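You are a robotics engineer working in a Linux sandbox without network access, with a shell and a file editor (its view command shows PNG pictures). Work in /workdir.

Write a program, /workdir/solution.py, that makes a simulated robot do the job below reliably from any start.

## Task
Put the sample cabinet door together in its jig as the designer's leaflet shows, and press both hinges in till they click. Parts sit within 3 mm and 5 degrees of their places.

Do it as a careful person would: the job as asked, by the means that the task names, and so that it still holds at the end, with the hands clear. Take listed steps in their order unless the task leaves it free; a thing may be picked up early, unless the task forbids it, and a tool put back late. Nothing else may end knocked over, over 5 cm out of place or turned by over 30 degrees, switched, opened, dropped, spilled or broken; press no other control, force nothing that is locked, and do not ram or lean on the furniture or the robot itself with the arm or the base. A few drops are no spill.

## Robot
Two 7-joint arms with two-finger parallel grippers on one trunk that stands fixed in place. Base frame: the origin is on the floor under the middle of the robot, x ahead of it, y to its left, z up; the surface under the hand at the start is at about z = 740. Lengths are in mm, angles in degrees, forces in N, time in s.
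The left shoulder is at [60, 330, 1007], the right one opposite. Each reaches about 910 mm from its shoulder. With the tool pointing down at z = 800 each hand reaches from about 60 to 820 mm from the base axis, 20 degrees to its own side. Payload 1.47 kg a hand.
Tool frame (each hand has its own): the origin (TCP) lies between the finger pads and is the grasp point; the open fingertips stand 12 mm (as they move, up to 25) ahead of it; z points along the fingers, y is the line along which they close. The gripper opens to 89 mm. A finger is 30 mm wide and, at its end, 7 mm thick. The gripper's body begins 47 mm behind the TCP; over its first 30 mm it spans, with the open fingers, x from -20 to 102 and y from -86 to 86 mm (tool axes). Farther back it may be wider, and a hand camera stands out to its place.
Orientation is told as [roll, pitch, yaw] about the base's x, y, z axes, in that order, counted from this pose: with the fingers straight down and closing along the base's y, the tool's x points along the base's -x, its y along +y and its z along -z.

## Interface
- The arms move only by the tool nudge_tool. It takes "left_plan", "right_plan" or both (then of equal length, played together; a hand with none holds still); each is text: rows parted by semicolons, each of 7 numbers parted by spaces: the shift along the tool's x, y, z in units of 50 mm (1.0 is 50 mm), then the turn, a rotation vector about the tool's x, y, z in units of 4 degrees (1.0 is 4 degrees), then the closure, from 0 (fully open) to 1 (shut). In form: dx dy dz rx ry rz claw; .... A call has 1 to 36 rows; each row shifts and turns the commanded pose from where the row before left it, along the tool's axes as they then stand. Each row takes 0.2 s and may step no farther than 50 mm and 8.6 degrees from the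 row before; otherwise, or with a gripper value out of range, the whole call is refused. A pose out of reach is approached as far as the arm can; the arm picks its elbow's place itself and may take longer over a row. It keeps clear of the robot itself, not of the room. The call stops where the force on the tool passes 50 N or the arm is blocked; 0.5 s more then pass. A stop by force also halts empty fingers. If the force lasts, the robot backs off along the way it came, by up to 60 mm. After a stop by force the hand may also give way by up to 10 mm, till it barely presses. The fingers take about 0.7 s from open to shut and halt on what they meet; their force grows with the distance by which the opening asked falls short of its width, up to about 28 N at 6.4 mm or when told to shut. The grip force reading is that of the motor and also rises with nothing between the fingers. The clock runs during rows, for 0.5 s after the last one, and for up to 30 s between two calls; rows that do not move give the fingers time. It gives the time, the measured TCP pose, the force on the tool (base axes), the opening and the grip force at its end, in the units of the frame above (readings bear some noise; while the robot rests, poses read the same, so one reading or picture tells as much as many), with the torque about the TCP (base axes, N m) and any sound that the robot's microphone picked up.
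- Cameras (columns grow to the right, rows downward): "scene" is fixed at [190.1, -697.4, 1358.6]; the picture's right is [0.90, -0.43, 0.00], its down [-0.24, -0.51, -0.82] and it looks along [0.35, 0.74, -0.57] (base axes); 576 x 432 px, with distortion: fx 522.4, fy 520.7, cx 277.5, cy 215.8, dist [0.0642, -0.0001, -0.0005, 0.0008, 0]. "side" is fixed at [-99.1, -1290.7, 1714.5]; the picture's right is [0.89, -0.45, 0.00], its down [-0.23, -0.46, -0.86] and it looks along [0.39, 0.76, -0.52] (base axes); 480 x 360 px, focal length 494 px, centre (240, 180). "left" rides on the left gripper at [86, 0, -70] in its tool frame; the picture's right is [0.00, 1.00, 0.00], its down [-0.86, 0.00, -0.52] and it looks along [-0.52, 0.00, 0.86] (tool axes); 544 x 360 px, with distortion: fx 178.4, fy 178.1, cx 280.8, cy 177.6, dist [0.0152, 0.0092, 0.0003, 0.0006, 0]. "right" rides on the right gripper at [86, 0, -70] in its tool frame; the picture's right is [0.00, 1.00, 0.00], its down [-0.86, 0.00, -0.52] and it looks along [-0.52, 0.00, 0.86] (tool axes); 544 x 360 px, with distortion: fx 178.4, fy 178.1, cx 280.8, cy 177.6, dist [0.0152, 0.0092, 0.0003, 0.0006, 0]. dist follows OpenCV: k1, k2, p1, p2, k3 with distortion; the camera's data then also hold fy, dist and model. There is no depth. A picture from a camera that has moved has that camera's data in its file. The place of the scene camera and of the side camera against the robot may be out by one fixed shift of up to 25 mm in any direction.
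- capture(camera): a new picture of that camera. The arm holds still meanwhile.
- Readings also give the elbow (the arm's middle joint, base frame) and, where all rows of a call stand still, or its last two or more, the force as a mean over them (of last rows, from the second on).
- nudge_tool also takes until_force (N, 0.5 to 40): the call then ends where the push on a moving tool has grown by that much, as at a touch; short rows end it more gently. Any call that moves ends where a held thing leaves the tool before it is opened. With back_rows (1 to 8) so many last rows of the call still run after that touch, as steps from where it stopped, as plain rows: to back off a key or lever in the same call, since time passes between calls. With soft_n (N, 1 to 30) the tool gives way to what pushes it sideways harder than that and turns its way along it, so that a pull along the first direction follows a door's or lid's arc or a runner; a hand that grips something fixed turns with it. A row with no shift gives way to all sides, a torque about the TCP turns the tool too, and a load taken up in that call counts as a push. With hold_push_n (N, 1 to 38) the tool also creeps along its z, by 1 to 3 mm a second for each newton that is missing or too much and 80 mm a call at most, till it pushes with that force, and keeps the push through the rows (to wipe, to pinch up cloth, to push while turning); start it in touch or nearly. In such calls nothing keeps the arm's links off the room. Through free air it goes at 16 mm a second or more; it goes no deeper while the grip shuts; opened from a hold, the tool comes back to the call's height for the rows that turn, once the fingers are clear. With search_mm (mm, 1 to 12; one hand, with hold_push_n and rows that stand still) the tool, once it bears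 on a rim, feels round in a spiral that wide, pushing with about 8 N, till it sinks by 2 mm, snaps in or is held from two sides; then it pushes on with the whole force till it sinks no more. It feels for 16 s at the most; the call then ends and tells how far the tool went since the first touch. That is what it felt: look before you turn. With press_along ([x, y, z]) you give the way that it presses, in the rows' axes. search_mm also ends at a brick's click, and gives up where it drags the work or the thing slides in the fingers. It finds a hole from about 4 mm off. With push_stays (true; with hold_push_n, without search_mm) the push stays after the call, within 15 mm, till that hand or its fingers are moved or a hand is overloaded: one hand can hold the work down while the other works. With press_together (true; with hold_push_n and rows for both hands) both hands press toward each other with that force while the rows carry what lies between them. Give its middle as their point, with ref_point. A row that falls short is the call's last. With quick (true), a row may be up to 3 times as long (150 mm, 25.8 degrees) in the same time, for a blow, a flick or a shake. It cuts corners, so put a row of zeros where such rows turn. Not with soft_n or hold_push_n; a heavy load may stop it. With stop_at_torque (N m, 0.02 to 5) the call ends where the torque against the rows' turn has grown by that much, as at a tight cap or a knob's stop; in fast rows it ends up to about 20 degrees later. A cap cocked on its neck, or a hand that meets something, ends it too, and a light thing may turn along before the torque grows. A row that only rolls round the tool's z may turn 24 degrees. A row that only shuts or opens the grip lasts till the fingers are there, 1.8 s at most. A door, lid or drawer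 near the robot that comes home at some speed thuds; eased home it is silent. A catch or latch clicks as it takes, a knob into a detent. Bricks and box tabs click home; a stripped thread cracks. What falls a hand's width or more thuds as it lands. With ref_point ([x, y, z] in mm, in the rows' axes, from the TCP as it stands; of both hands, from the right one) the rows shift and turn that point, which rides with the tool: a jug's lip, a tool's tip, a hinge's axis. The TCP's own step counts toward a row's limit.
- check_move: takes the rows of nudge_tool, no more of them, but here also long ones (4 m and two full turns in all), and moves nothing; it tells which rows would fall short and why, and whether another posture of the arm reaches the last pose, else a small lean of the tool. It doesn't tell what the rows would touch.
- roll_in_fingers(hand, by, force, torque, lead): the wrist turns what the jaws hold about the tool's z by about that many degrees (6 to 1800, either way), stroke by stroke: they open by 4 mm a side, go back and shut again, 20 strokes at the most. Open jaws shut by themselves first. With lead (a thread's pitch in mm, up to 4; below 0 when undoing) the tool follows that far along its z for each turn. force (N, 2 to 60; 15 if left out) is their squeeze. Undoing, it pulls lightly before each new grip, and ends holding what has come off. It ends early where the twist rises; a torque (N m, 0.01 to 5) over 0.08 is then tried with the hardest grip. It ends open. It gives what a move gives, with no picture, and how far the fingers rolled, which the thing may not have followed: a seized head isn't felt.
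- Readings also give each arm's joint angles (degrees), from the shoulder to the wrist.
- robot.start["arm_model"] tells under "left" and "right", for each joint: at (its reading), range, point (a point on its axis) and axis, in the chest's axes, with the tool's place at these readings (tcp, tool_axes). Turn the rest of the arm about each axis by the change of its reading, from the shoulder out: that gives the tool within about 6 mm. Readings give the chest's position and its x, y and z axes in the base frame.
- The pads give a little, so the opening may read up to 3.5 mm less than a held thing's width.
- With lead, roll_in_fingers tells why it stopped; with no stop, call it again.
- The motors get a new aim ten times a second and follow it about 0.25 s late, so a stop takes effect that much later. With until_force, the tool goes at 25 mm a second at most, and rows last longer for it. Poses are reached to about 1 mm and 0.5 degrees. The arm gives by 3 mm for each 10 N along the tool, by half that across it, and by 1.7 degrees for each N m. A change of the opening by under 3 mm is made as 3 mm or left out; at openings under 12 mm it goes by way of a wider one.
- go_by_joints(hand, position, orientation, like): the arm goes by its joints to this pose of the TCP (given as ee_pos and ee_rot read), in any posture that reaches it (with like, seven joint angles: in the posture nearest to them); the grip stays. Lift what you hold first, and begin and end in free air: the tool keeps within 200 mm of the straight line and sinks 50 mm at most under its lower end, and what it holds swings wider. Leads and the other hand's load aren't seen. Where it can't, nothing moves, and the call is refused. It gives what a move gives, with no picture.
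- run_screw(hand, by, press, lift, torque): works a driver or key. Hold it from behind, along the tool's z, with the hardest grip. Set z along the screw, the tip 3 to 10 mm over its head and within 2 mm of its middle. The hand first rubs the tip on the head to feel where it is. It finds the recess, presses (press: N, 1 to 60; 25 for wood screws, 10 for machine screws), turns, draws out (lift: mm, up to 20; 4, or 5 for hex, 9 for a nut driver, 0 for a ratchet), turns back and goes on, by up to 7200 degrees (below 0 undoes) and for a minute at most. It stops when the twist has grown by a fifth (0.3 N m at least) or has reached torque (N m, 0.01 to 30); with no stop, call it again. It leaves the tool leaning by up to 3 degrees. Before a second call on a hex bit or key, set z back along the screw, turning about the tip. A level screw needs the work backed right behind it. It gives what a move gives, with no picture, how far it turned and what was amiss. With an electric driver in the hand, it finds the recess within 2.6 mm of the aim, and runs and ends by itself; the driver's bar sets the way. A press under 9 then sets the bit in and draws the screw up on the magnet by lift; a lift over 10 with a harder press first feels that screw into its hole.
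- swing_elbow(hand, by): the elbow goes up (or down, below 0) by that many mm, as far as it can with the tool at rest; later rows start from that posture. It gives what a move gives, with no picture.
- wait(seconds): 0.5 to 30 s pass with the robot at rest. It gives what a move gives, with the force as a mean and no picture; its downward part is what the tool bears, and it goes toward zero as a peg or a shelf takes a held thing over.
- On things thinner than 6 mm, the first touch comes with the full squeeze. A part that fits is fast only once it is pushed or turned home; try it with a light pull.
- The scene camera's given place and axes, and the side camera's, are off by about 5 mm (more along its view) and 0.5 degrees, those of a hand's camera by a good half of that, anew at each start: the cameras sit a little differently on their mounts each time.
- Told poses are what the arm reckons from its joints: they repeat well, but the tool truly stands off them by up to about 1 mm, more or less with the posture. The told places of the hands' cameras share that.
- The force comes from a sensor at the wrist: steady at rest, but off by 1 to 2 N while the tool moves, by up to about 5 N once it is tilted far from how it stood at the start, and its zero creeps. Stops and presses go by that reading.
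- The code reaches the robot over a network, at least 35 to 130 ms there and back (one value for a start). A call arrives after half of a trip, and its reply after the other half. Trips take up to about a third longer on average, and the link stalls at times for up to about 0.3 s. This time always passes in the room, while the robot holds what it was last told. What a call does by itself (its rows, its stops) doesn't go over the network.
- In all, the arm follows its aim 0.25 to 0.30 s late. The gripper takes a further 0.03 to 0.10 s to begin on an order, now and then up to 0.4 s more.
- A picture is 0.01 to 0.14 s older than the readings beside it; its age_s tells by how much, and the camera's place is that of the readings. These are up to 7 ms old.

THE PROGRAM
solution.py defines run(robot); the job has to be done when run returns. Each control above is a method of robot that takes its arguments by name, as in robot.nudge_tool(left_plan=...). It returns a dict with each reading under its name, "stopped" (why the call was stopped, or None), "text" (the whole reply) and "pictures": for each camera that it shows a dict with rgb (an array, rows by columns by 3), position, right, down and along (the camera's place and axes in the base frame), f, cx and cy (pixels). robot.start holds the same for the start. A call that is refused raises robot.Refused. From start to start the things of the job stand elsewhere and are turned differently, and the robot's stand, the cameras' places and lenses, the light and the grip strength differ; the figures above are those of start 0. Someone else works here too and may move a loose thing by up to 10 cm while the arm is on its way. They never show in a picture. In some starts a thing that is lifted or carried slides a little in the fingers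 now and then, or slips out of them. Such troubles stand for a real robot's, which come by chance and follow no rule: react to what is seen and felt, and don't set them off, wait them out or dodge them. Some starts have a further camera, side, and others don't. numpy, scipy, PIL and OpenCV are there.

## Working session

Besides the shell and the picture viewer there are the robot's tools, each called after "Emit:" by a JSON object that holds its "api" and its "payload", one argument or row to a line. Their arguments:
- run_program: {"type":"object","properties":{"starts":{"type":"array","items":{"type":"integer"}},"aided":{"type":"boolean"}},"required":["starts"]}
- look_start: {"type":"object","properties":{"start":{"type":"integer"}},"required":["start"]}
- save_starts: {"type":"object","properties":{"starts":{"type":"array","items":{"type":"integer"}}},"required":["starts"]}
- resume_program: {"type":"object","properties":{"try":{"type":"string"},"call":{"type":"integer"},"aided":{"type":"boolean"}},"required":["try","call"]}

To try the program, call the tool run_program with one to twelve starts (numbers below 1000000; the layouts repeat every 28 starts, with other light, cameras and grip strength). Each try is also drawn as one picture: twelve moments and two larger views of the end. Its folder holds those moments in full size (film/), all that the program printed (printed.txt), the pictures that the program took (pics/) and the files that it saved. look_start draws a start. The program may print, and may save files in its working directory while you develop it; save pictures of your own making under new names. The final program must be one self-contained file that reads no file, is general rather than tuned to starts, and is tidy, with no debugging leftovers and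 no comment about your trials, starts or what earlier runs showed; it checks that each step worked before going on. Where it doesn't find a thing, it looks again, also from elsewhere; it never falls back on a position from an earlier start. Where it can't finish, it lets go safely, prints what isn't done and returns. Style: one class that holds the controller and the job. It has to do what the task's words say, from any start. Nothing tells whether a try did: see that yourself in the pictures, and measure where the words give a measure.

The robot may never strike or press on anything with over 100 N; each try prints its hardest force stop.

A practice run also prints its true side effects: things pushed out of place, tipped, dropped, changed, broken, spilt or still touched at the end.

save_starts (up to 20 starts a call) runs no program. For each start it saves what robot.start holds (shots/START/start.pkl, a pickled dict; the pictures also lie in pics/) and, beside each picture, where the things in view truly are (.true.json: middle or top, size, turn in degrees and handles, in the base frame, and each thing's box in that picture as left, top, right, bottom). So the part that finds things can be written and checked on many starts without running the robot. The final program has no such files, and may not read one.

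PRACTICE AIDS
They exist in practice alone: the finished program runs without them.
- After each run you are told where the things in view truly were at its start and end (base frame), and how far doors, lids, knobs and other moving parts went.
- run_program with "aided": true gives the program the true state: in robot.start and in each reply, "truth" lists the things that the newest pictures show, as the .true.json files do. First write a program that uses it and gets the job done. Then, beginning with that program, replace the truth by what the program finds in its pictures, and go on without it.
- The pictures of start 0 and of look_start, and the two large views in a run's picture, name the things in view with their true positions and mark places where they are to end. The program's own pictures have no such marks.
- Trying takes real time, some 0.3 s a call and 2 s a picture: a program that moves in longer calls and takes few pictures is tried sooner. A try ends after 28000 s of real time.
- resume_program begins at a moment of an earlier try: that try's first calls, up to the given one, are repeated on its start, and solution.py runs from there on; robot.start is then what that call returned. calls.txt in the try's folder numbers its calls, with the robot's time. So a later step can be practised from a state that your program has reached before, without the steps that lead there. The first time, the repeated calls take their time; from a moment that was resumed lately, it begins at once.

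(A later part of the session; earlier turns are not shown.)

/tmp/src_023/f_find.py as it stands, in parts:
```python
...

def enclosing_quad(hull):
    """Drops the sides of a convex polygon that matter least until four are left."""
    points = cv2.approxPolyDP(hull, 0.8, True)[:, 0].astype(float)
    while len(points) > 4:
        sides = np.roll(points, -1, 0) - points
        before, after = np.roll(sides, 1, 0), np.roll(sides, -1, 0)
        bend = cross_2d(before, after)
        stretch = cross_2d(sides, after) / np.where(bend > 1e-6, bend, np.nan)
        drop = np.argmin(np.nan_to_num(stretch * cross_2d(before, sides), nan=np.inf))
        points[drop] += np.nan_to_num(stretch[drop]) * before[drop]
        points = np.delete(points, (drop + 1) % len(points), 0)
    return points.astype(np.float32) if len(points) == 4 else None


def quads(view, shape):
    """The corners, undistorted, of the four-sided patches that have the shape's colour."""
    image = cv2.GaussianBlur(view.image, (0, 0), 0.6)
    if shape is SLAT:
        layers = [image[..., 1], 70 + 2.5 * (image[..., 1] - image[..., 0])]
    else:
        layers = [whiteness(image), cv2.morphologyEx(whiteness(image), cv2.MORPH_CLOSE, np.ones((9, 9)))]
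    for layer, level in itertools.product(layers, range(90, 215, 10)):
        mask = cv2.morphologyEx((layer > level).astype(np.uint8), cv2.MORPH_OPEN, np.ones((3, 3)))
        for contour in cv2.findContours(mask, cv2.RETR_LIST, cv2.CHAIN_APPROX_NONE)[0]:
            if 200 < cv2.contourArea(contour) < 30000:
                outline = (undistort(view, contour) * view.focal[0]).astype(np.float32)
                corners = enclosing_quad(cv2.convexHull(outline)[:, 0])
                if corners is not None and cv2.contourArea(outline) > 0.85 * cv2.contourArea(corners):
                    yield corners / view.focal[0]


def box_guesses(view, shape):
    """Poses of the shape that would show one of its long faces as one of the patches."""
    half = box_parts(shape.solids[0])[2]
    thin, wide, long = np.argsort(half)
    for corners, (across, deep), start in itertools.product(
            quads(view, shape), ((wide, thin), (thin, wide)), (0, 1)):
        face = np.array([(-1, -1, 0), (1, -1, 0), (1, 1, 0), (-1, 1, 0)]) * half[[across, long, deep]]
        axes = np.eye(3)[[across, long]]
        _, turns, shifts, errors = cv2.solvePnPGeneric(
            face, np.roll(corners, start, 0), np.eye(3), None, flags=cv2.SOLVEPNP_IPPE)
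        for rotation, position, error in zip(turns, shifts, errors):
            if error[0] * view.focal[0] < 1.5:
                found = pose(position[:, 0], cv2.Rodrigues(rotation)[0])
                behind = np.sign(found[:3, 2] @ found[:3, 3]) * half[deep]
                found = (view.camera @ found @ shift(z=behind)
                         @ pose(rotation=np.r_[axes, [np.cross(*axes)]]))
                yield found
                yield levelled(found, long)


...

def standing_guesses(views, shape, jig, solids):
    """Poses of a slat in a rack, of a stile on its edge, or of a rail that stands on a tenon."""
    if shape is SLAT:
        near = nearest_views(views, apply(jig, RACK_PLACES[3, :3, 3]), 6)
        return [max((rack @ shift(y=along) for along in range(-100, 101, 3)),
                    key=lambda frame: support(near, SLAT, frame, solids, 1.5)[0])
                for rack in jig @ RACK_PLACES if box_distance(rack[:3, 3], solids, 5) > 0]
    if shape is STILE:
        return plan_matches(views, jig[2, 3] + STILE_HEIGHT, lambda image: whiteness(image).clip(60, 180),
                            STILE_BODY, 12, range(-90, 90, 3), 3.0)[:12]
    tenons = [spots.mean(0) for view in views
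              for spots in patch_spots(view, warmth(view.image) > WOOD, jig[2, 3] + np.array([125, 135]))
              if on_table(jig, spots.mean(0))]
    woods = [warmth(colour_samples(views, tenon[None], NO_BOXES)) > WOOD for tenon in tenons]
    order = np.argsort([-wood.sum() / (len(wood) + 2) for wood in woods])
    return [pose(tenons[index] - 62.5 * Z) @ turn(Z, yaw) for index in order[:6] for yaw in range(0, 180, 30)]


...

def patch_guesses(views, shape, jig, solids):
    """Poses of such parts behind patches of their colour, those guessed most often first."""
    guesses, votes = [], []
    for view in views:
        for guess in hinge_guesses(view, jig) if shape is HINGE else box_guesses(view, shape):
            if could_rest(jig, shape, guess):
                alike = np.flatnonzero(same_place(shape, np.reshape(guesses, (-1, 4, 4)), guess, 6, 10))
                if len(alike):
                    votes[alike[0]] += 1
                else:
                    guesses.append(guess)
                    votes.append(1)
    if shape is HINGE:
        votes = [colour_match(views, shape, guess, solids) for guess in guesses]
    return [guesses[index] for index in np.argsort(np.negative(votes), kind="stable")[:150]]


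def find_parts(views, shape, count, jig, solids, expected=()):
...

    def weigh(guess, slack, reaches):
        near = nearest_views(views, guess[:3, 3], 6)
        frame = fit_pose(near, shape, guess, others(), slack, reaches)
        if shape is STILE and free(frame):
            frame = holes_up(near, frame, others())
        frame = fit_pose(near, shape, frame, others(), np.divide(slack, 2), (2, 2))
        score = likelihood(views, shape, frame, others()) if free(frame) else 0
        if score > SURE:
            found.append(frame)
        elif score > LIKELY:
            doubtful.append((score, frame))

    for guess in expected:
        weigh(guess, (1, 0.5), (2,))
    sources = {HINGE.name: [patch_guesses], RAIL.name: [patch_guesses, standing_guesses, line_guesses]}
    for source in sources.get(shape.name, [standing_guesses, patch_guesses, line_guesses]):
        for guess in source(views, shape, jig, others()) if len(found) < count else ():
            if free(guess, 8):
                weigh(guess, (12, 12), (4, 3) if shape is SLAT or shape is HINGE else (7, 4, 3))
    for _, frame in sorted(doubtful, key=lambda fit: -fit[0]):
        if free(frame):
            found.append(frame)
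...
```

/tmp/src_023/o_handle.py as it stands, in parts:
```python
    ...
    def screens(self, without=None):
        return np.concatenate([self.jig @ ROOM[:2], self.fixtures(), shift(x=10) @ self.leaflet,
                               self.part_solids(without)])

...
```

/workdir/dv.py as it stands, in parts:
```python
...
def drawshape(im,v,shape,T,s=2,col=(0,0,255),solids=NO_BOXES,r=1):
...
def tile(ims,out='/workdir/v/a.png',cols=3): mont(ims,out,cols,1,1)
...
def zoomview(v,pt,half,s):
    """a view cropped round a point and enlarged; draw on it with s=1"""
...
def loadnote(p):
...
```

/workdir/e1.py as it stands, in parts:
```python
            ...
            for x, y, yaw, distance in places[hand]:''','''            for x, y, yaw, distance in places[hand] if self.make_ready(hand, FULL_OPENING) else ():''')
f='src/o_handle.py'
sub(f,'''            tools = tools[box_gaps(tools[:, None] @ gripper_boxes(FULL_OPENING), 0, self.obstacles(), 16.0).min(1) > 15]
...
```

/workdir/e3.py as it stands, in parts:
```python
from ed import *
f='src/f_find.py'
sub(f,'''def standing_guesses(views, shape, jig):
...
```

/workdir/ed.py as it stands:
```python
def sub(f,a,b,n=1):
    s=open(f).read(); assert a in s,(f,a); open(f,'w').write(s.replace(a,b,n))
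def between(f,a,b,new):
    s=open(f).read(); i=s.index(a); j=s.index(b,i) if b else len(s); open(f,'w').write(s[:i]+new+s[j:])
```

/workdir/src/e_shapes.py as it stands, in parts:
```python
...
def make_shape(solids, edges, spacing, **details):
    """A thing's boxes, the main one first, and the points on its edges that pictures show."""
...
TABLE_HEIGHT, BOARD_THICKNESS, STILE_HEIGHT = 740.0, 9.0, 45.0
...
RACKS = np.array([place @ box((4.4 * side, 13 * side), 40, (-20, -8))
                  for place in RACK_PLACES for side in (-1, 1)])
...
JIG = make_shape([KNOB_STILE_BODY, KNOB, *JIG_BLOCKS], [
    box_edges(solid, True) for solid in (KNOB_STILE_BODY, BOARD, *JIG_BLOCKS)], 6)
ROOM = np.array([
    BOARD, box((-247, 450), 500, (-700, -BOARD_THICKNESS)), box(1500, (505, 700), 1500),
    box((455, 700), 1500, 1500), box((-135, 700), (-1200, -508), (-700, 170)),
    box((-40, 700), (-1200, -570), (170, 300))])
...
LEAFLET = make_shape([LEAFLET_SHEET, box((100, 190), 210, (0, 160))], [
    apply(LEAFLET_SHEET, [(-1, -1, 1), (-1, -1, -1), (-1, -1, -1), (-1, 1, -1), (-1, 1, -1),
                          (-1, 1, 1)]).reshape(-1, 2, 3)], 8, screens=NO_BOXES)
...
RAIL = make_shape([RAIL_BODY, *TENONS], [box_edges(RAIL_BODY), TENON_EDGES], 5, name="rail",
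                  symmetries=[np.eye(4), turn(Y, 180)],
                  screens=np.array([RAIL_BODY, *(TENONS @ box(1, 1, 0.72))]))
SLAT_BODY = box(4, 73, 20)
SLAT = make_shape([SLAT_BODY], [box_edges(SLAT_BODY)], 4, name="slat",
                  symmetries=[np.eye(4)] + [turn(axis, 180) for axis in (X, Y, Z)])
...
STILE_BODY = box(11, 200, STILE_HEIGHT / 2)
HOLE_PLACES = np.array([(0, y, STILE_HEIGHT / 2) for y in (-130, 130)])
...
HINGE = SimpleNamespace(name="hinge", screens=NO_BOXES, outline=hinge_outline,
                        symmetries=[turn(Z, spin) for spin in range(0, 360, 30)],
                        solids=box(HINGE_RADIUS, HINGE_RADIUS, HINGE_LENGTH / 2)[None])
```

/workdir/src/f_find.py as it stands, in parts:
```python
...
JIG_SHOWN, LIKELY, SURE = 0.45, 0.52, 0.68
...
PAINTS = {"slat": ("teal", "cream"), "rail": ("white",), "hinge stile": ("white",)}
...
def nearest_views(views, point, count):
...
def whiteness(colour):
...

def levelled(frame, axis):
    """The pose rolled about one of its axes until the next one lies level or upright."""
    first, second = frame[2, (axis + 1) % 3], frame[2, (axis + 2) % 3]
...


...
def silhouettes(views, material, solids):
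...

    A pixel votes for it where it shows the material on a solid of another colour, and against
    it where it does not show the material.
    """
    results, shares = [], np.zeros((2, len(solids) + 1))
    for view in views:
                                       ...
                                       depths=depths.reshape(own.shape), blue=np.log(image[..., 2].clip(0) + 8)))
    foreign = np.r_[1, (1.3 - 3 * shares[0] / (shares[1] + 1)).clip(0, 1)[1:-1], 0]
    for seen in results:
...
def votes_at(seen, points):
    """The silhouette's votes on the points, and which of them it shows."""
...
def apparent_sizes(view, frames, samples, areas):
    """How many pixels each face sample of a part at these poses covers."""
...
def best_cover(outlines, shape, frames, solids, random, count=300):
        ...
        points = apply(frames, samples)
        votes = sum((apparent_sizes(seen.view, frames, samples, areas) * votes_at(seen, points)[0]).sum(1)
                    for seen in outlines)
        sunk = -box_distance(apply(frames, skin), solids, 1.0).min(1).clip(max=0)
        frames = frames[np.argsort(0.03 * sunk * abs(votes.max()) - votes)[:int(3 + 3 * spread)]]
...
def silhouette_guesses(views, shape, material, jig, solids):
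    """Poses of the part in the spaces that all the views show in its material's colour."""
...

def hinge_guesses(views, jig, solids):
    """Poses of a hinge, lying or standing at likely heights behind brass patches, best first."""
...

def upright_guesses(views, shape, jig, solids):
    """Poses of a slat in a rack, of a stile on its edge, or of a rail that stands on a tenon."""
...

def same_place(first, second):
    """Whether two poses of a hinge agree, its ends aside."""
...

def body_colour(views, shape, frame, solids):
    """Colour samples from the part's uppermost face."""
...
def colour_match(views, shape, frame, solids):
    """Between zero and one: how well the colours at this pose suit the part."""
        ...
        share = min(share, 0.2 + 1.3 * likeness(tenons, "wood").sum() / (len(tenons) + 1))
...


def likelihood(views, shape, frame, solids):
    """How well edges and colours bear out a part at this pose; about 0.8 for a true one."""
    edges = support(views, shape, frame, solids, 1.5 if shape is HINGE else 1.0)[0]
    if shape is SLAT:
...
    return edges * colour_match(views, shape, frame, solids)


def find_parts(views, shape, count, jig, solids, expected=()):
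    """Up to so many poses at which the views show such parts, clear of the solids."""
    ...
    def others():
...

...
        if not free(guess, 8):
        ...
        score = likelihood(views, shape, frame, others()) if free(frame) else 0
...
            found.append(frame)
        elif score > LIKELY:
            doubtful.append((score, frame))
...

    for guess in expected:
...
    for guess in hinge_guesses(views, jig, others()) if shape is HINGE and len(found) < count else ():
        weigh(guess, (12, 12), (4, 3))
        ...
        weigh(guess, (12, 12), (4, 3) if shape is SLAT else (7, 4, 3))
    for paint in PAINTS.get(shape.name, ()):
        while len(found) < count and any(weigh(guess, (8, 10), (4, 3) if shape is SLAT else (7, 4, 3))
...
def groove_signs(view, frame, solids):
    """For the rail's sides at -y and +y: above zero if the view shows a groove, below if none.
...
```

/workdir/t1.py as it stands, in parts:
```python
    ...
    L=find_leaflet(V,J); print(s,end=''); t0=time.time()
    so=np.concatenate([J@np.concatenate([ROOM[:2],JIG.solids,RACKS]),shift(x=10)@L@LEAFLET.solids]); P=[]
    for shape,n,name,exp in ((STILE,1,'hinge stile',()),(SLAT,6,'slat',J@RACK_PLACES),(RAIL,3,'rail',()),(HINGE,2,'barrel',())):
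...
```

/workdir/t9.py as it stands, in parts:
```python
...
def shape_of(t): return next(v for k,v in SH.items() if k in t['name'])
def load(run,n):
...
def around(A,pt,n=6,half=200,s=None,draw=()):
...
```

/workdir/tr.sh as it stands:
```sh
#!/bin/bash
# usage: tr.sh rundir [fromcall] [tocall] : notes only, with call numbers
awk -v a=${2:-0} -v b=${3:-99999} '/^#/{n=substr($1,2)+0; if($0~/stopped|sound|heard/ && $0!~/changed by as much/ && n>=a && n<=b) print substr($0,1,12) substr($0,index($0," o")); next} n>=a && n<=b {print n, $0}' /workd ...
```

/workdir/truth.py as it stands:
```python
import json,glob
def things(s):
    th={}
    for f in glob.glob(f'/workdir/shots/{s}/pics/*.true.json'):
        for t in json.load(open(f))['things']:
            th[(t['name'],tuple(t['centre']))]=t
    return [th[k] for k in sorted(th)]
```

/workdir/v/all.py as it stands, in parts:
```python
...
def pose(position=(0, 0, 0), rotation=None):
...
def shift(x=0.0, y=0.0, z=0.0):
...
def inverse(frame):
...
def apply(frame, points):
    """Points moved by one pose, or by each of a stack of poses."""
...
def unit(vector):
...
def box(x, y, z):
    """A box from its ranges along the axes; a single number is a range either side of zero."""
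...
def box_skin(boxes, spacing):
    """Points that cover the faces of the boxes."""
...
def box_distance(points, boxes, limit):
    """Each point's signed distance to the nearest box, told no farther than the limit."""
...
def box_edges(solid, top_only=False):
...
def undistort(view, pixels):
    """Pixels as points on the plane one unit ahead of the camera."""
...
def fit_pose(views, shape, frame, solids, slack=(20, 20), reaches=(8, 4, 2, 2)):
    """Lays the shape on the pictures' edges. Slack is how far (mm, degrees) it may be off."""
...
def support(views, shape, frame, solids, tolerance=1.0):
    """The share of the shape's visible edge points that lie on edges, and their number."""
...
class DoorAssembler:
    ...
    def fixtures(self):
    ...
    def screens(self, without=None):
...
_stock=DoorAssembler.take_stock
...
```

View /workdir/v/a.png

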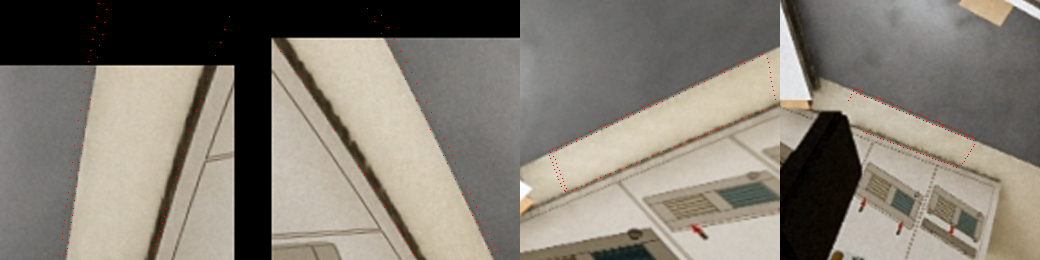

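```bash
cd /workdir && cat > /tmp/e.py <<'E'
exec(open('ed.py').read())
f='src/f_find.py'
between(f,'def likelihood','def find_parts','''def likelihood(views, shape, frame, solids):
    """How well edges and colours bear out a part at this pose; about 0.8 for a true one."""
    edges = support(views, shape, frame, solids, 1.5 if shape is HINGE else 1.0)[0]
    if shape is SLAT:
        ends, count = support(views, SLAT_ENDS, frame, solids, 1.5)
        edges = min(edges, 0.25 + ends + 10 / (count + 10))
    return edges * colour_match(views, shape, frame, solids)


''')
sub(f,"return np.clip((share - 0.25) / 0.4, 0, 1)","return np.clip((share - 0.22) / 0.33, 0, 1)")
sub(f,"def weigh(guess, slack, reaches):","def weigh(guess, slack, reaches, enough=SURE):")
sub(f,"        if score > SURE:\n            found.append(frame)","        if score > enough:\n            found.append(frame)")
sub(f,"        return score > SURE\n","        return score > enough\n")
sub(f,"weigh(guess, (1, 0.5), (2,))","weigh(guess, (1, 0.5), (2,), (LIKELY + SURE) / 2)")
sub('src/e_shapes.py','STILE_BODY = box(11, 200, STILE_HEIGHT / 2)','''SLAT_ENDS = make_shape([SLAT_BODY], [[edge for edge in box_edges(SLAT_BODY) if edge[0, 1] == edge[1, 1]]], 3)
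STILE_BODY = box(11, 200, STILE_HEIGHT / 2)''')
E
python3 /tmp/e.py; cat > t12.py <<'E'
# replays every saved stock of the given runs and compares with the truth
exec(open('t9.py').read().split("if __name__")[0])
for pat in sys.argv[1:]:
  for d in sorted(glob.glob('runs/'+pat)):
    last=None; prev=None
    for f in sorted(glob.glob(d+'/st*.pkl'),key=lambda f:int(f.split('/st')[-1][:-4])):
        n=int(f.split('/st')[-1][:-4]); A,T=load(d[5:],n)
        key=np.array(sorted(t['centre'] for t in T))
        if last is not None and len(last)==len(key) and np.linalg.norm(key[:,None]-last,axis=-1).min(1).max()<5: continue
        last=key
        A.parts=[q for q in A.parts if q.seat or min(np.linalg.norm(t['centre']-q.pose[:3,3]) for t in T)<30 or q.pose[0,3]-A.jig[0,3]<180]
        t0=time.time(); _stock(A,A.views); out=[]
        for p in A.parts:
            e=min([np.linalg.norm(t['centre']-p.pose[:3,3]) for t in T if shape_of(t) is p.shape]+[999])
            if e>3.5: out.append('FALSE %s %s %.0f'%(p.shape.name,apply(inverse(A.jig),p.pose[:3,3]).round(),e))
        for t in T:
            if min([np.linalg.norm(t['centre']-p.pose[:3,3]) for p in A.parts if shape_of(t) is p.shape]+[999])>8: out.append('MISS %s %s %s'%(t['name'],apply(inverse(A.jig),t['centre']).round(),t['tilt']))
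        print(d[-2:],n,len(A.views),len(A.parts),'%.0fs'%(time.time()-t0),*out,sep=' | ',flush=True)
E
(python3 t12.py '023_start3[0345]' > /tmp/a.txt 2>&1; python3 t1.py 4 >> /tmp/a.txt 2>&1) & python3 t12.py '023_start3[6789]' > /tmp/b.txt 2>&1; wait; cat /tmp/a.txt /tmp/b.txt | cut -c1-200
```

```text
30 | 31 | 14 | 11 | 13s | MISS barrel hinge [-134. -276.    7.] 90
30 | 97 | 12 | 11 | 7s | MISS barrel hinge [-134. -276.    7.] 90
30 | 213 | 12 | 12 | 5s
30 | 272 | 12 | 12 | 4s
30 | 360 | 12 | 12 | 3s
30 | 494 | 12 | 12 | 4s
33 | 30 | 14 | 12 | 9s
33 | 81 | 12 | 12 | 4s
33 | 197 | 12 | 12 | 3s
33 | 379 | 12 | 11 | 15s | FALSE slat [-1. 84. 69.] 6 | MISS end rail [  1. -23. 103.] 160
33 | 541 | 12 | 11 | 10s | MISS beadboard slat [ 0. 89. 57.] 0
33 | 702 | 12 | 11 | 14s | MISS beadboard slat [ 0. 91. 57.] 0
33 | 779 | 12 | 11 | 10s | MISS beadboard slat [ 0. 98. 57.] 0
34 | 30 | 14 | 12 | 11s
34 | 195 | 12 | 12 | 1s
34 | 278 | 12 | 12 | 4s
34 | 444 | 11 | 12 | 5s | FALSE slat [102. 135.  21.] 7
34 | 497 | 12 | 12 | 7s
35 | 31 | 14 | 12 | 9s
35 | 131 | 12 | 12 | 5s
35 | 232 | 12 | 12 | 1s
35 | 284 | 12 | 12 | 1s
4 10s | h 0.98/1.00 | m 0.83/1.00 | e 0.86/1.00 | e 0.86/1.00 | slats [0.74 0.95]
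36 | 31 | 14 | 12 | 11s
36 | 80 | 12 | 12 | 4s
36 | 131 | 12 | 12 | 7s
36 | 180 | 12 | 12 | 5s
36 | 234 | 12 | 12 | 4s
36 | 343 | 12 | 12 | 1s
36 | 698 | 12 | 12 | 1s | FALSE slat [ 84. 311.  26.] 5
37 | 29 | 14 | 12 | 11s
37 | 229 | 12 | 12 | 4s
37 | 315 | 12 | 12 | 2s
37 | 431 | 12 | 12 | 4s
38 | 29 | 14 | 11 | 14s | MISS end rail [  44. -110.   39.] 59
38 | 226 | 12 | 12 | 7s
38 | 354 | 12 | 12 | 3s
38 | 409 | 12 | 12 | 4s
38 | 558 | 12 | 11 | 11s | FALSE slat [-22. 311.  17.] 4 | MISS beadboard slat [-86. -70.   4.] 90
38 | 771 | 12 | 12 | 7s | FALSE slat [-22. 312.  17.] 4
38 | 901 | 12 | 12 | 12s | FALSE slat [-94. -69.  33.] 30 | MISS beadboard slat [-86. -70.   4.] 90
38 | 1061 | 12 | 12 | 12s | FALSE slat [-94. -69.  34.] 31 | MISS beadboard slat [-85. -70.   4.] 90
39 | 31 | 14 | 12 | 9s
39 | 78 | 12 | 12 | 4s
39 | 182 | 12 | 12 | 1s
39 | 261 | 12 | 12 | 3s
39 | 354 | 12 | 12 | 3s
39 | 412 | 12 | 12 | 16s | FALSE slat [-95. 300.  28.] 18 | MISS beadboard slat [-74. 310.  21.] 9
39 | 518 | 12 | 12 | 18s | FALSE slat [-98. 312.   9.] 4
39 | 605 | 12 | 11 | 14s | FALSE slat [-97. 308.  20.] 8 | MISS beadboard slat [-74. 310.  21.] 9
39 | 734 | 12 | 12 | 12s
39 | 1105 | 12 | 12 | 13s
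```

```bash
cd /workdir && cat > t7.py <<'E'
exec(open('t9.py').read().split("if __name__")[0])
A,T=load('023_start38',29); _stock(A,A.views); so=A.screens(); p=apply(A.jig,(44,-110,39)); ims=[]
G=list(silhouette_guesses(A.views,RAIL,'white',A.jig,so))
for g in G:
    if np.linalg.norm(g[:3,3]-p)<40:
        near=nearest_views(A.views,g[:3,3],6); f=fit_pose(near,RAIL,g,so,(8,10),(7,4,3)); f=fit_pose(near,RAIL,f,so,(4,5),(2,2))
        core=box_skin(RAIL.solids[:1]@box(.5,.6,.6),10)
        print(g[:3,3]-p,f[:3,3]-p,f[2,:3],support(A.views,RAIL,f,so),colour_match(A.views,RAIL,f,so),box_distance(apply(f,core),so,5).min())
ims+=around(A,p,6,130,draw=[(RAIL,G[0])])
tile(ims,cols=6)
E
python3 t7.py
```

```text
[3.27 0.11 8.21] [ 1.94 -1.12  5.09] [ 0.75 -0.16  0.64] (0.4344680459988142, 953) 1.0 5.0
[3.27 0.11 8.21] [2.44 0.4  5.72] [ 0.77 -0.08  0.63] (0.4164790596227839, 955) 1.0 5.0
[3.27 0.11 8.21] [ 0.37 -1.64  3.3 ] [ 0.24 -0.73  0.64] (0.278657535025668, 934) 1.0 4.20006
[3.27 0.11 8.21] [ 1.51 -1.3   4.2 ] [ 0.75 -0.19  0.63] (0.41258056118410635, 940) 1.0 5.0
[3.27 0.11 8.21] [ 1.48 -0.46  4.7 ] [ 0.28 -0.69  0.67] (0.28551709429195626, 924) 1.0 5.0
[3.27 0.11 8.21] [ 2.48 -2.08  4.77] [-0.68 -0.52  0.51] (0.41764149751336355, 995) 1.0 4.6712756
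[3.27 0.11 8.21] [3.38 0.04 6.63] [-0.67 -0.4   0.63] (0.30514627611070766, 937) 1.0 5.0
[ -0.47  -2.94 -24.69] [ -4.48  -0.82 -17.06] [-0.98 -0.06 -0.18] (0.3570376197952873, 852) 1.0 -6.0397334
[ -0.47  -2.94 -24.69] [ -4.47  -0.03 -16.9 ] [-0.98  0.01 -0.19] (0.36457676763152, 878) 1.0 -6.0616555
[ -0.47  -2.94 -24.69] [ -3.95  -1.69 -36.21] [-0.03  1.   -0.06] (0.2049915842406702, 476) 1.0 -8.236443
[ -0.47  -2.94 -24.69] [ -4.52  -0.09 -16.82] [-0.98  0.02 -0.19] (0.37867376760600113, 910) 1.0 -6.1216764
[ -0.47  -2.94 -24.69] [ -3.82  -4.32 -17.59] [-0.89  0.41 -0.21] (0.2888788175138974, 835) 1.0 -10.248983
[ -0.47  -2.94 -24.69] [ -4.71  -7.49 -20.21] [0.63 0.78 0.01] (0.20754648067222867, 753) 1.0 -11.617501
[ -0.47  -2.94 -24.69] [ -3.76  -5.72 -15.64] [ 0.96  0.17 -0.21] (0.3249246402188861, 897) 1.0 -5.7391376
[ 8.32 -3.67 11.17] [ 4.78 -4.7   7.76] [-0.73 -0.08  0.68] (0.3705806851491228, 1001) 1.0 5.0
[ 8.32 -3.67 11.17] [ 4.4  -4.8   8.29] [-0.73 -0.08  0.67] (0.37222405970827216, 1007) 1.0 5.0
[ 8.32 -3.67 11.17] [ 4.29 -0.17  6.16] [-0.26  0.63  0.73] (0.21329371162430674, 976) 1.0 5.0
[ 8.32 -3.67 11.17] [ 9.36 -2.92 12.51] [-0.69  0.47  0.56] (0.2924732109286914, 1027) 1.0 5.0
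[ 8.32 -3.67 11.17] [ 3.88 -0.96  6.96] [-0.26  0.62  0.75] (0.23679643652764254, 992) 0.7761243563690722 5.0
[ 8.32 -3.67 11.17] [ 4.69 -4.54  7.43] [0.57 0.52 0.64] (0.2628485351647974, 1023) 1.0 5.0
[ 8.32 -3.67 11.17] [ 4.9  -4.73  7.8 ] [0.73 0.08 0.68] (0.36954835305324424, 1001) 1.0 5.0
```

View /workdir/v/a.png

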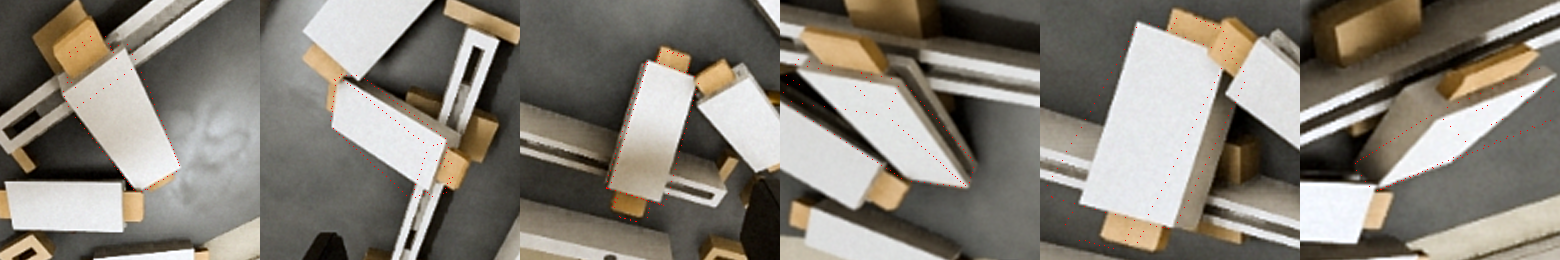

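```bash
cd /workdir && cat > /tmp/e.py <<'E'
exec(open('ed.py').read())
f='src/f_find.py'; old=open('/tmp/src_023/f_find.py').read()
quad=old[old.index('def enclosing_quad'):old.index('def quads')]
sub(f,'def levelled(',quad+'''def white_quads(view):
    """The corners, undistorted, of the four-sided white patches."""
    white = whiteness(cv2.GaussianBlur(view.image, (0, 0), 0.6))
    layers = white, cv2.morphologyEx(white, cv2.MORPH_CLOSE, np.ones((9, 9)))
    for layer, level in itertools.product(layers, range(90, 215, 10)):
        mask = cv2.morphologyEx((layer > level).astype(np.uint8), cv2.MORPH_OPEN, np.ones((3, 3)))
        for contour in cv2.findContours(mask, cv2.RETR_LIST, cv2.CHAIN_APPROX_NONE)[0]:
            if 200 < cv2.contourArea(contour) < 30000:
                outline = (undistort(view, contour) * view.focal[0]).astype(np.float32)
                corners = enclosing_quad(cv2.convexHull(outline)[:, 0])
                if corners is not None and cv2.contourArea(outline) > 0.85 * cv2.contourArea(corners):
                    yield corners / view.focal[0]


'''+old[old.index('def box_guesses'):old.index('def levelled')].replace('quads(view, shape)','white_quads(view)').replace('def box_guesses','def face_guesses').replace('one of the patches','a white patch')+'def levelled(')
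between(f,'def hinge_guesses','def upright_guesses',old[old.index('def hinge_guesses'):old.index('def standing_guesses')]+old[old.index('def patch_guesses'):old.index('def find_parts')].replace('box_guesses','face_guesses').replace('[:150]','[:150 if shape is HINGE else 40]'))
between(f,'def same_place','def body_colour',old[old.index('def same_place'):old.index('def body_colour')])
between(f,'    for guess in hinge_guesses(views, jig, others())','    for paint in PAINTS.get','''    sources = {"hinge": [patch_guesses], "slat": [upright_guesses], "rail": [patch_guesses, upright_guesses],
               "hinge stile": [upright_guesses, patch_guesses]}
    for source in sources[shape.name]:
        for guess in source(views, shape, jig, others()) if len(found) < count else ():
            weigh(guess, (12, 12), (4, 3) if shape is SLAT or shape is HINGE else (7, 4, 3))
''')
sub(f,'''        votes = sum((apparent_sizes(seen.view, frames, samples, areas) * votes_at(seen, points)[0]).sum(1)
                    for seen in outlines)
''','''        shaded = -0.3 - 0.5 * (frames[:, 2, :3] @ unit(areas).T).clip(0)
        votes = sum((apparent_sizes(seen.view, frames, samples, areas)
                     * votes_at(seen, points)[0].clip(shaded)).sum(1) for seen in outlines)
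''')
E
python3 /tmp/e.py; python3 t7.py | head -4; (python3 t1.py $(seq 0 13) > /tmp/a.txt 2>&1 & python3 t1.py $(seq 14 27) > /tmp/b.txt 2>&1; wait); cat /tmp/a.txt /tmp/b.txt | cut -c1-100 | sed 's/\/1.00//g' | grep -E "MISS|FAR|rror|[3-9][0-9]s"; (python3 t12.py '023_start3[0345]' > /tmp/a.txt 2>&1) & python3 t12.py '023_start3[6789]' > /tmp/b.txt 2>&1; wait; cat /tmp/a.txt /tmp/b.txt | cut -c1-200 | grep -E "MISS|FALSE|rror"
```

```text
2 MISSING barrel 10s | h 0.98 | m 0.90 | e 0.84 | e 0.81 | slats [0.73 1.  ]
17 MISSING barrel 8s | h 0.95 | e 0.79 | e 0.79 | m 0.72 | slats [0.7 1. ]
30 | 31 | 14 | 11 | 9s | MISS barrel hinge [-134. -276.    7.] 90
30 | 97 | 12 | 11 | 5s | MISS barrel hinge [-134. -276.    7.] 90
33 | 379 | 12 | 11 | 13s | MISS end rail [  1. -23. 103.] 160
33 | 541 | 12 | 12 | 10s | FALSE slat [242.  16.  69.] 253 | MISS beadboard slat [ 0. 89. 57.] 0
33 | 702 | 12 | 10 | 18s | MISS end rail [  1. -18. 103.] 164 | MISS beadboard slat [ 0. 91. 57.] 0
33 | 779 | 12 | 11 | 10s | MISS beadboard slat [ 0. 98. 57.] 0
34 | 444 | 11 | 12 | 5s | FALSE slat [102. 135.  21.] 7
36 | 698 | 12 | 12 | 1s | FALSE slat [ 84. 311.  26.] 5
38 | 558 | 12 | 12 | 11s | FALSE slat [-22. 311.  17.] 4 | FALSE slat [-64. -62.   7.] 4 | FALSE slat [-93. -70.  17.] 15 | MISS beadboard slat [-86. -70.   4.] 90
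38 | 771 | 12 | 12 | 7s | FALSE slat [-22. 312.  17.] 4
38 | 901 | 12 | 12 | 13s | FALSE slat [-92. -70.  26.] 22 | MISS beadboard slat [-86. -70.   4.] 90
38 | 1061 | 12 | 12 | 12s | FALSE slat [-92. -71.  24.] 21 | MISS beadboard slat [-85. -70.   4.] 90
39 | 412 | 12 | 12 | 14s | FALSE slat [270. -28.  50.] 364 | FALSE slat [-95. 299.  29.] 20 | MISS beadboard slat [-98. 309.  13.] 64 | MISS beadboard slat [-74. 310.  21.] 9
39 | 518 | 12 | 12 | 19s | FALSE slat [-98. 312.   9.] 4
39 | 605 | 12 | 11 | 14s | FALSE slat [-97. 306.  17.] 5 | MISS beadboard slat [-74. 310.  21.] 9
```

```bash
cd /workdir && cat > /tmp/e.py <<'E'
exec(open('ed.py').read())
sub('src/f_find.py',"foreign = np.r_[1, (1.3 - 3 * shares[0] / (shares[1] + 1)).clip(0, 1)[1:-1], 0]","foreign = (1.3 - 3 * shares[0] / (shares[1] + 1)).clip(0, 1)\n    foreign[[0, 2, 3, -1]] = 1, 0, 0, 0")
sub('src/f_find.py','''    A pixel votes for it where it shows the material on a solid of another colour, and against
    it where it does not show the material.
''','''    A pixel votes for it where it shows the material on a solid of another colour, and against
    it where it does not show the material. The solids begin with the board, the table and the
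    two boxes of the leaflet, whose drawings have no vote.
''')
sub('src/o_handle.py','''self.jig @ ROOM[:2], self.fixtures(), shift(x=10) @ self.leaflet,''','''self.jig @ ROOM[:2], shift(x=10) @ self.leaflet, self.fixtures(),''')
sub('t1.py','J@np.concatenate([ROOM[:2],JIG.solids,RACKS]),shift(x=10)@L@LEAFLET.solids','J@ROOM[:2],shift(x=10)@L@LEAFLET.solids,J@JIG.solids,J@RACKS')
E
python3 /tmp/e.py; for s in 38 33; do echo == $s; W=330 ./tr.sh 023_start$s 0 260 | grep -E "examine|plan .* rail|INJECT|SETBACK|early rail|stock \[" | sed -E "s/\('(slat|hinge|hinge stile)'[^)]*\), \([^)]*\)\),? ?//g" | cut -c1-200; done; python3 - <<'E'
import pickle
for r,n in(('38',29),('33',30)):
    for t in pickle.load(open(f'/workdir/runs/023_start{r}/true{n:03d}.pkl','rb')):
        if 'rail' in t['name']: print(r,t)
E
```

```text
== 38
29 stock [
29 plan right rail the left end rail 2.88 [2.23 0. 0.65] 0 45.00 [0.77 -0. 0.64 -16.14 -0. -23.97] [-2.68 2.84]
67 examine -1 0.78 [1.7 0. ]
70 examine 1 0.68 [1.7 -0.7]
72 examine -1 0.64 [3.7 -0.7]
75 examine 1 0.60 [3.7 -1.9]
75 plan right rail the right end rail 4.63 [2.28 0.78 1.57] 0 45.00 [0.77 0. -0.64 -16.14 0. 32.89] [3.7 -1.9]
109 plan right rail the middle rail 2.86 [2.19 0.07 0.6 ] 0 45.00 [0.94 0. 0.34 -18.41 0. 0.91] [0. -0.79]
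180 INJECT drop slat [59. 19. 180.]
185 SETBACK
226 stock [('hinge', ([329., -147., 750.]), ([0., 0.]
== 33
30 stock [
33 examine -1 0.95 [-1.6 0.37]
33 plan right rail the right end rail 3.28 [2.56 0.01 0.71] 0 45.00 [0.94 -0. -0.34 -20.21 -0. 8.01] [-1.6 0.37]
45 INJECT drop rail [128. -147. 143.]
50 SETBACK
81 stock [
86 examine 1 0.91 [0. 12.87]
88 examine 1 0.92 [0. 14.87]
88 plan right rail the middle rail 2.20 [1.51 0. 0.68] 0 22.00 [0. -0.98 0.17 0. 20.58 -4.35] [0. 14.87]
116 plan right rail the left end rail 2.76 [1.91 0.25 0.6 ] 0 45.00 [0.94 0. 0.34 -16.61 0. 0.91] [0. 5.66]
149 examine 1 0.92 [-0.67 2. ]
149 plan right rail the right end rail 2.94 [1.91 0.35 0.68] 0 45.00 [0.94 -0. -0.34 -16.61 -0. -0.91] [-0.67 2. ]
160 INJECT drop rail [-185. -203. 69.]
165 SETBACK
197 stock [
202 examine 1 0.93 [-0.58 1.39]
202 plan right rail the right end rail 3.32 [2.15 0.6 0.57] 0 45.00 [0.94 -0. -0.34 -16.61 -0. 25.84] [-0.58 1.39]
38 {'name': 'end rail', 'centre': [691.0, -200.0, 760.0], 'size': [45.0, 22.0, 143.0], 'yaw': -24.0, 'tilt': 90, 'foot_top_z': [749.0, 771.0]}
38 {'name': 'middle rail', 'centre': [587.0, -226.0, 770.0], 'size': [45.0, 22.0, 143.0], 'yaw': -30.0, 'tilt': 83, 'foot_top_z': [747.0, 794.0]}
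38 {'name': 'end rail', 'centre': [558.0, -140.0, 788.0], 'size': [45.0, 22.0, 143.0], 'yaw': 90.0, 'tilt': 59, 'foot_top_z': [742.0, 834.0]}
33 {'name': 'end rail', 'centre': [379.0, -183.0, 757.0], 'size': [45.0, 22.0, 143.0], 'yaw': 160.0, 'tilt': 87, 'foot_top_z': [739.0, 776.0]}
33 {'name': 'middle rail', 'centre': [743.0, -49.0, 760.0], 'size': [45.0, 22.0, 143.0], 'yaw': 172.0, 'tilt': 90, 'foot_top_z': [749.0, 771.0]}
33 {'name': 'end rail', 'centre': [710.0, -293.0, 760.0], 'size': [45.0, 22.0, 143.0], 'yaw': 12.0, 'tilt': 90, 'foot_top_z': [749.0, 771.0]}
```

```bash
cd /workdir && cat > t7.py <<'E'
exec(open('dv.py').read())
ims=[]
for f in ('023_start38/n067_examine','023_start38/n070_examine','023_start38/n072_examine','023_start38/n075_examine','023_start33/n033_examine','023_start39/n037_examine'):
    v,sh,T,scr=loadnote(f'runs/{f}.pkl'); print(f,groove_signs(v,T,scr))
    w,im=zoomview(v,T[:3,3],200,2.2); ims.append(im.copy()); drawshape(im,w,sh,T,1,r=0); ims.append(im)
for f in sorted(glob.glob('runs/023_start38/n*seated.pkl'))[:3]:
    v,sh,T,scr=loadnote(f); print(f,groove_signs(v,T,scr)); w,im=zoomview(v,apply(T,(0,0,40)),200,2); drawshape(im,w,sh,T,1,r=0); ims.append(im)
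tile(ims,cols=4)
E
python3 t7.py
```

```text
023_start38/n067_examine [1.75 0.  ]
023_start38/n070_examine [ 0.  -0.7]
023_start38/n072_examine [2. 0.]
023_start38/n075_examine [ 0.  -1.2]
023_start33/n033_examine [-1.84  0.  ]
023_start39/n037_examine [-0.34  0.  ]
runs/023_start38/n062_seated.pkl [0. 0.]
runs/023_start38/n109_seated.pkl [0.61 0.61]
runs/023_start38/n136_seated.pkl [ 1.69 -1.69]
```

View /workdir/v/a.png

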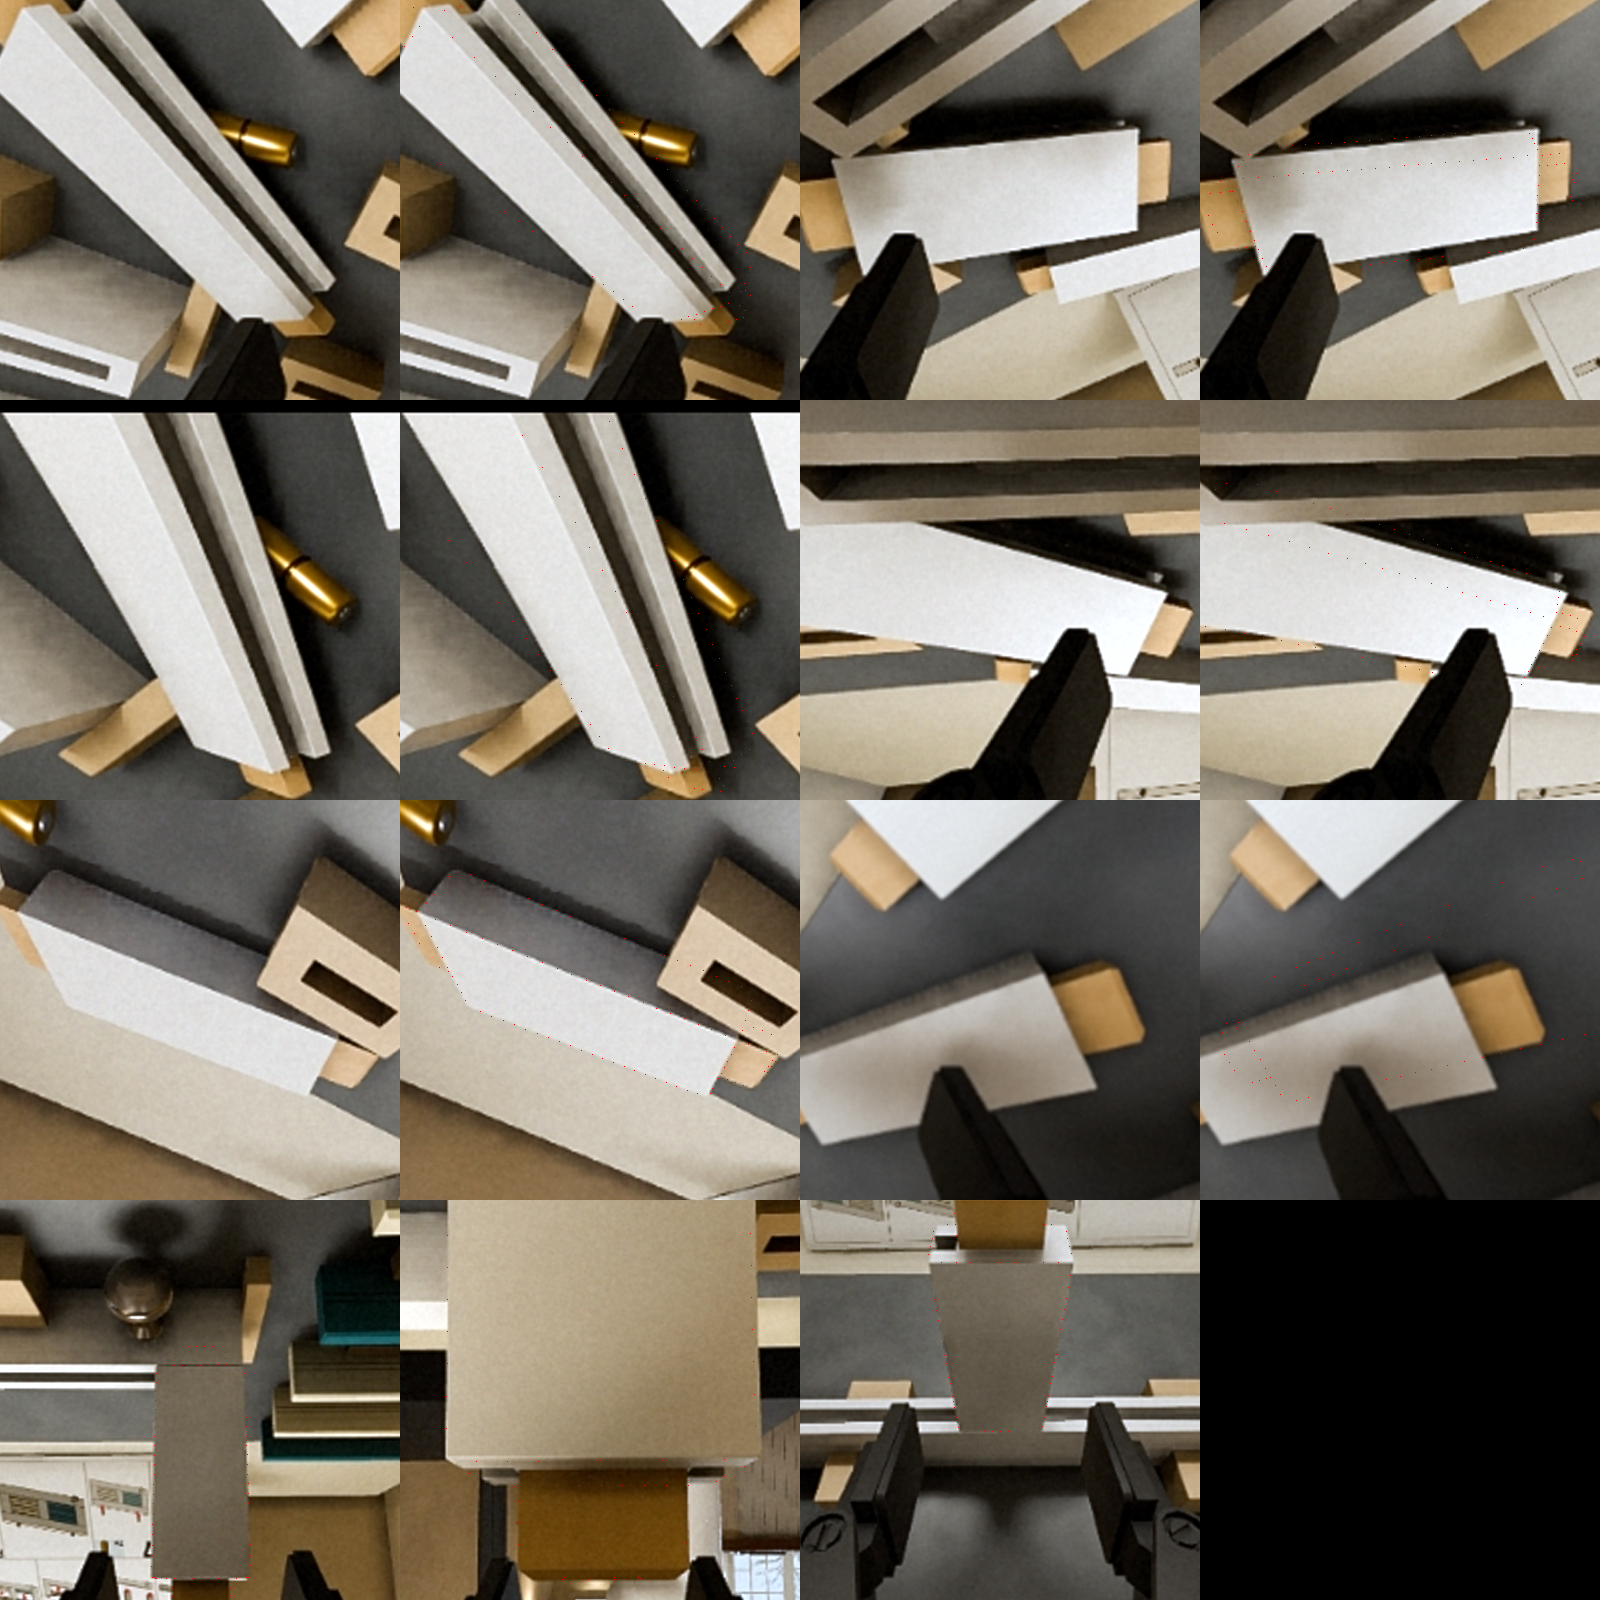

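```bash
cd /workdir && python3 mont.py 2 0.7 runs/023_start36/n308_pick.jpg runs/023_start36/n310_pick.jpg runs/023_start36/n394_pick.jpg runs/023_start39/n139_sight.jpg; sed -n '/^#138 /,/^#149 /p' runs/023_start39/trace.txt | cut -c1-220;  W=200 ./tr.sh 023_start36 515 660 | grep -v "in seat\|checkpoint\|jig moved\|stock \[\|feel\|sight" | head -40
```

```text
#138 t236/307 nudge right {'until_force': 6} p[599.5, -30.6, 879.7] F[0.1, -0.1, -0.8] M[0.01, -0.01, -0.01] o44.6
#139 capture right
   > grip1 0.91 [-0.19  0.    0.02  0.01  0.21  0.01] T[0.1 0.6 0.9] tilt 0/0
   > sight 0.96 420 [-0.61 -0.45 -0.43] 0.09
#140 t238/309 nudge right {'until_force': 6} p[599.8, -31.1, 873.2] F[0.4, -0.3, -0.8] M[0.02, -0.01, 0.03] o44.6
   > left inf
#141 t239/310 nudge right  p[599.7, -30.8, 896.9] F[0.2, -0.1, -0.8] M[0.01, -0.01, 0.0] o44.6
#142 t241/312 go_by right  p[679.9, 12.9, 895.0] F[0.4, -0.1, -0.7] M[0.02, 0.03, 0.0] o44.6 [ 27  47  18 104  40 -50 -27] dq 0
#143 t242/314 go_by right  p[735.1, 43.4, 919.1] F[0.3, -0.2, -0.8] M[0.03, 0.0, 0.03] o44.6 [ 21  45  18  94  32 -24 -29] dq 1
#144 t244/316 go_by right  p[766.0, 44.3, 955.9] F[0.3, -0.3, -0.5] M[0.01, 0.03, 0.03] o44.6 [ 15  44  19  83  25   3 -34] dq 1
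#145 t245/317 go_by right  p[772.3, 7.1, 993.0] F[0.3, -0.4, -0.5] M[0.04, 0.03, 0.03] o44.6 [ 11  42  17  72  19  30 -38] dq 2
#146 t247/319 go_by right  p[693.0, -423.9, 834.3] F[0.0, -0.2, -0.6] M[0.03, 0.01, -0.02] o44.6 [-10  51   0  61   4  78 -43] dq 1
#147 t254/327 nudge right {'until_force': 3} p[692.4, -422.6, 774.3] F[0.4, -0.1, -0.1] M[-0.02, 0.05, 0.0] o44.6 stopped in row 33 (right hand): the force on the tool changed by as much as was asked; the commanded pose 
#148 t256/328 nudge right  p[692.4, -422.6, 774.3] F[0.1, 0.0, 0.0] M[-0.01, 0.03, -0.02] o57.2
#149 t257/329 nudge right  p[699.1, -427.6, 821.2] F[0.2, -0.2, -0.1] M[0.03, 0.04, -0.02] o57.2
515 stocked 12 39s
515 early rail 14.75 14.75
515 plan right rail the right end rail 14.75 [2.62 9.56 2.57] 0 22.00 [-0. -0.94 -0.34 -0. 27.65 -27.09] [0. -22.73]
522 pick 40.00 0.49 [0.67 -1.71 0.06] -0.16
524 pick 0 0.46 [0.27 -1.92 0.26] 0.04
528 -- refused go_by_joints it found no way there; nothing moved
531 grip1 0.84 [-0.07 0.05 0.41 -2.2 -0.18 -0.21] T[0.6 -0.2 -0.3] tilt 2/2
533 grip1 0.91 [0.01 -0.2 -0.05 -0.2 -0.04 -0.11] T[0.5 -0.8 0.2] tilt 1/0
542 left 0.95
545 seated 0.84
545 plan left slat the teal slat of row 1 4.90 [3.88 0. 1.02] 0 8.00 [0. 0.34 -0.94 0. 27.99 26.97] [10. 10.]
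551 pick 40.00 0.95 [-0.61 -0.92 0.1 ] -0.07
553 pick 0 0.92 [-0.86 -1.17 0.21] 0.02
559 grip1 0.53 [0. -0.72 -0. -0.03 -0.05 -0.05] T[-0.7 0.5 1.1] tilt 0/0
561 grip1 0.61 [-0.05 -0.43 0.01 0.01 -0.07 -0.06] T[-0.2 -0.5 1.1] tilt 0/0
574 left -1.01
577 seated 1.00
577 plan left slat the cream slat of row 1 4.99 [3.88 0.01 1.1 ] 0 8.00 [-0. -0.34 -0.94 -0. -27.99 26.97] [-10. -10.]
581 pick 40.00 0.93 [-0.92 -0.22 0.34] -0.02
583 pick 0 0.95 [-0.79 -0.21 0.13] -0.03
589 grip1 0.79 [0.06 0.47 0.04 -0.01 0.12 -0.12] T[-1.1 -0.9 1.6] tilt 0/0
591 grip1 0.99 [0.05 0.43 0.04 -0.02 0.13 -0.12] T[-0.6 -1. 1.6] tilt 0/0
596 grip1 0.81 [-0.02 0.55 0.02 0. 0.09 -0.03] T[-0.4 -0.9 1.7] tilt 1/0
603 grip1 0.74 [-0.02 0.54 0.02 0. 0.08 -0.05] T[-0.7 -0.7 2.2] tilt 1/0
607 grip1 0.84 [-0.02 0.52 0.02 -0.01 0.09 -0.04] T[-0.8 -1. 1.4] tilt 0/0
611 grip1 0.89 [-0. 0.58 0.02 -0. 0.08 -0.02] T[-0.4 -1.3 2.2] tilt 0/0
615 grip1 0.92 [-0. 0.52 0.02 -0.01 0.09 -0.03] T[-1.3 -0.9 1.6] tilt 0/0
619 grip1 0.93 [-0.01 0.57 0.02 -0. 0.07 -0.02] T[-0.9 -1.6 2. ] tilt 0/0
623 grip1 0.81 [0.05 0.52 0.01 -0.01 0.03 0.01] T[-1. -1.2 2.5] tilt 0/0
628 grip1 0.92 [-0.02 0.49 0.02 -0.01 0.09 -0.01] T[-1. -0.7 1.8] tilt 0/0
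635 grip2 0.79 [-0.14 0.39 2.2 -0.82 0. 0. ] T[-0.9 -0.3 0.5] tilt 0/1
641 grip1 0.77 [-0.02 -0. -0. 0.02 0.08 -0.03] T[-1.2 -1.1 -0.4] tilt 0/0
647 grip1 0.81 [-0.01 0.12 -0.01 0.05 0.09 -0.03] T[-0.9 -0.5 -0.3] tilt 0/0
649 left 115.61
655 SETBACK
```

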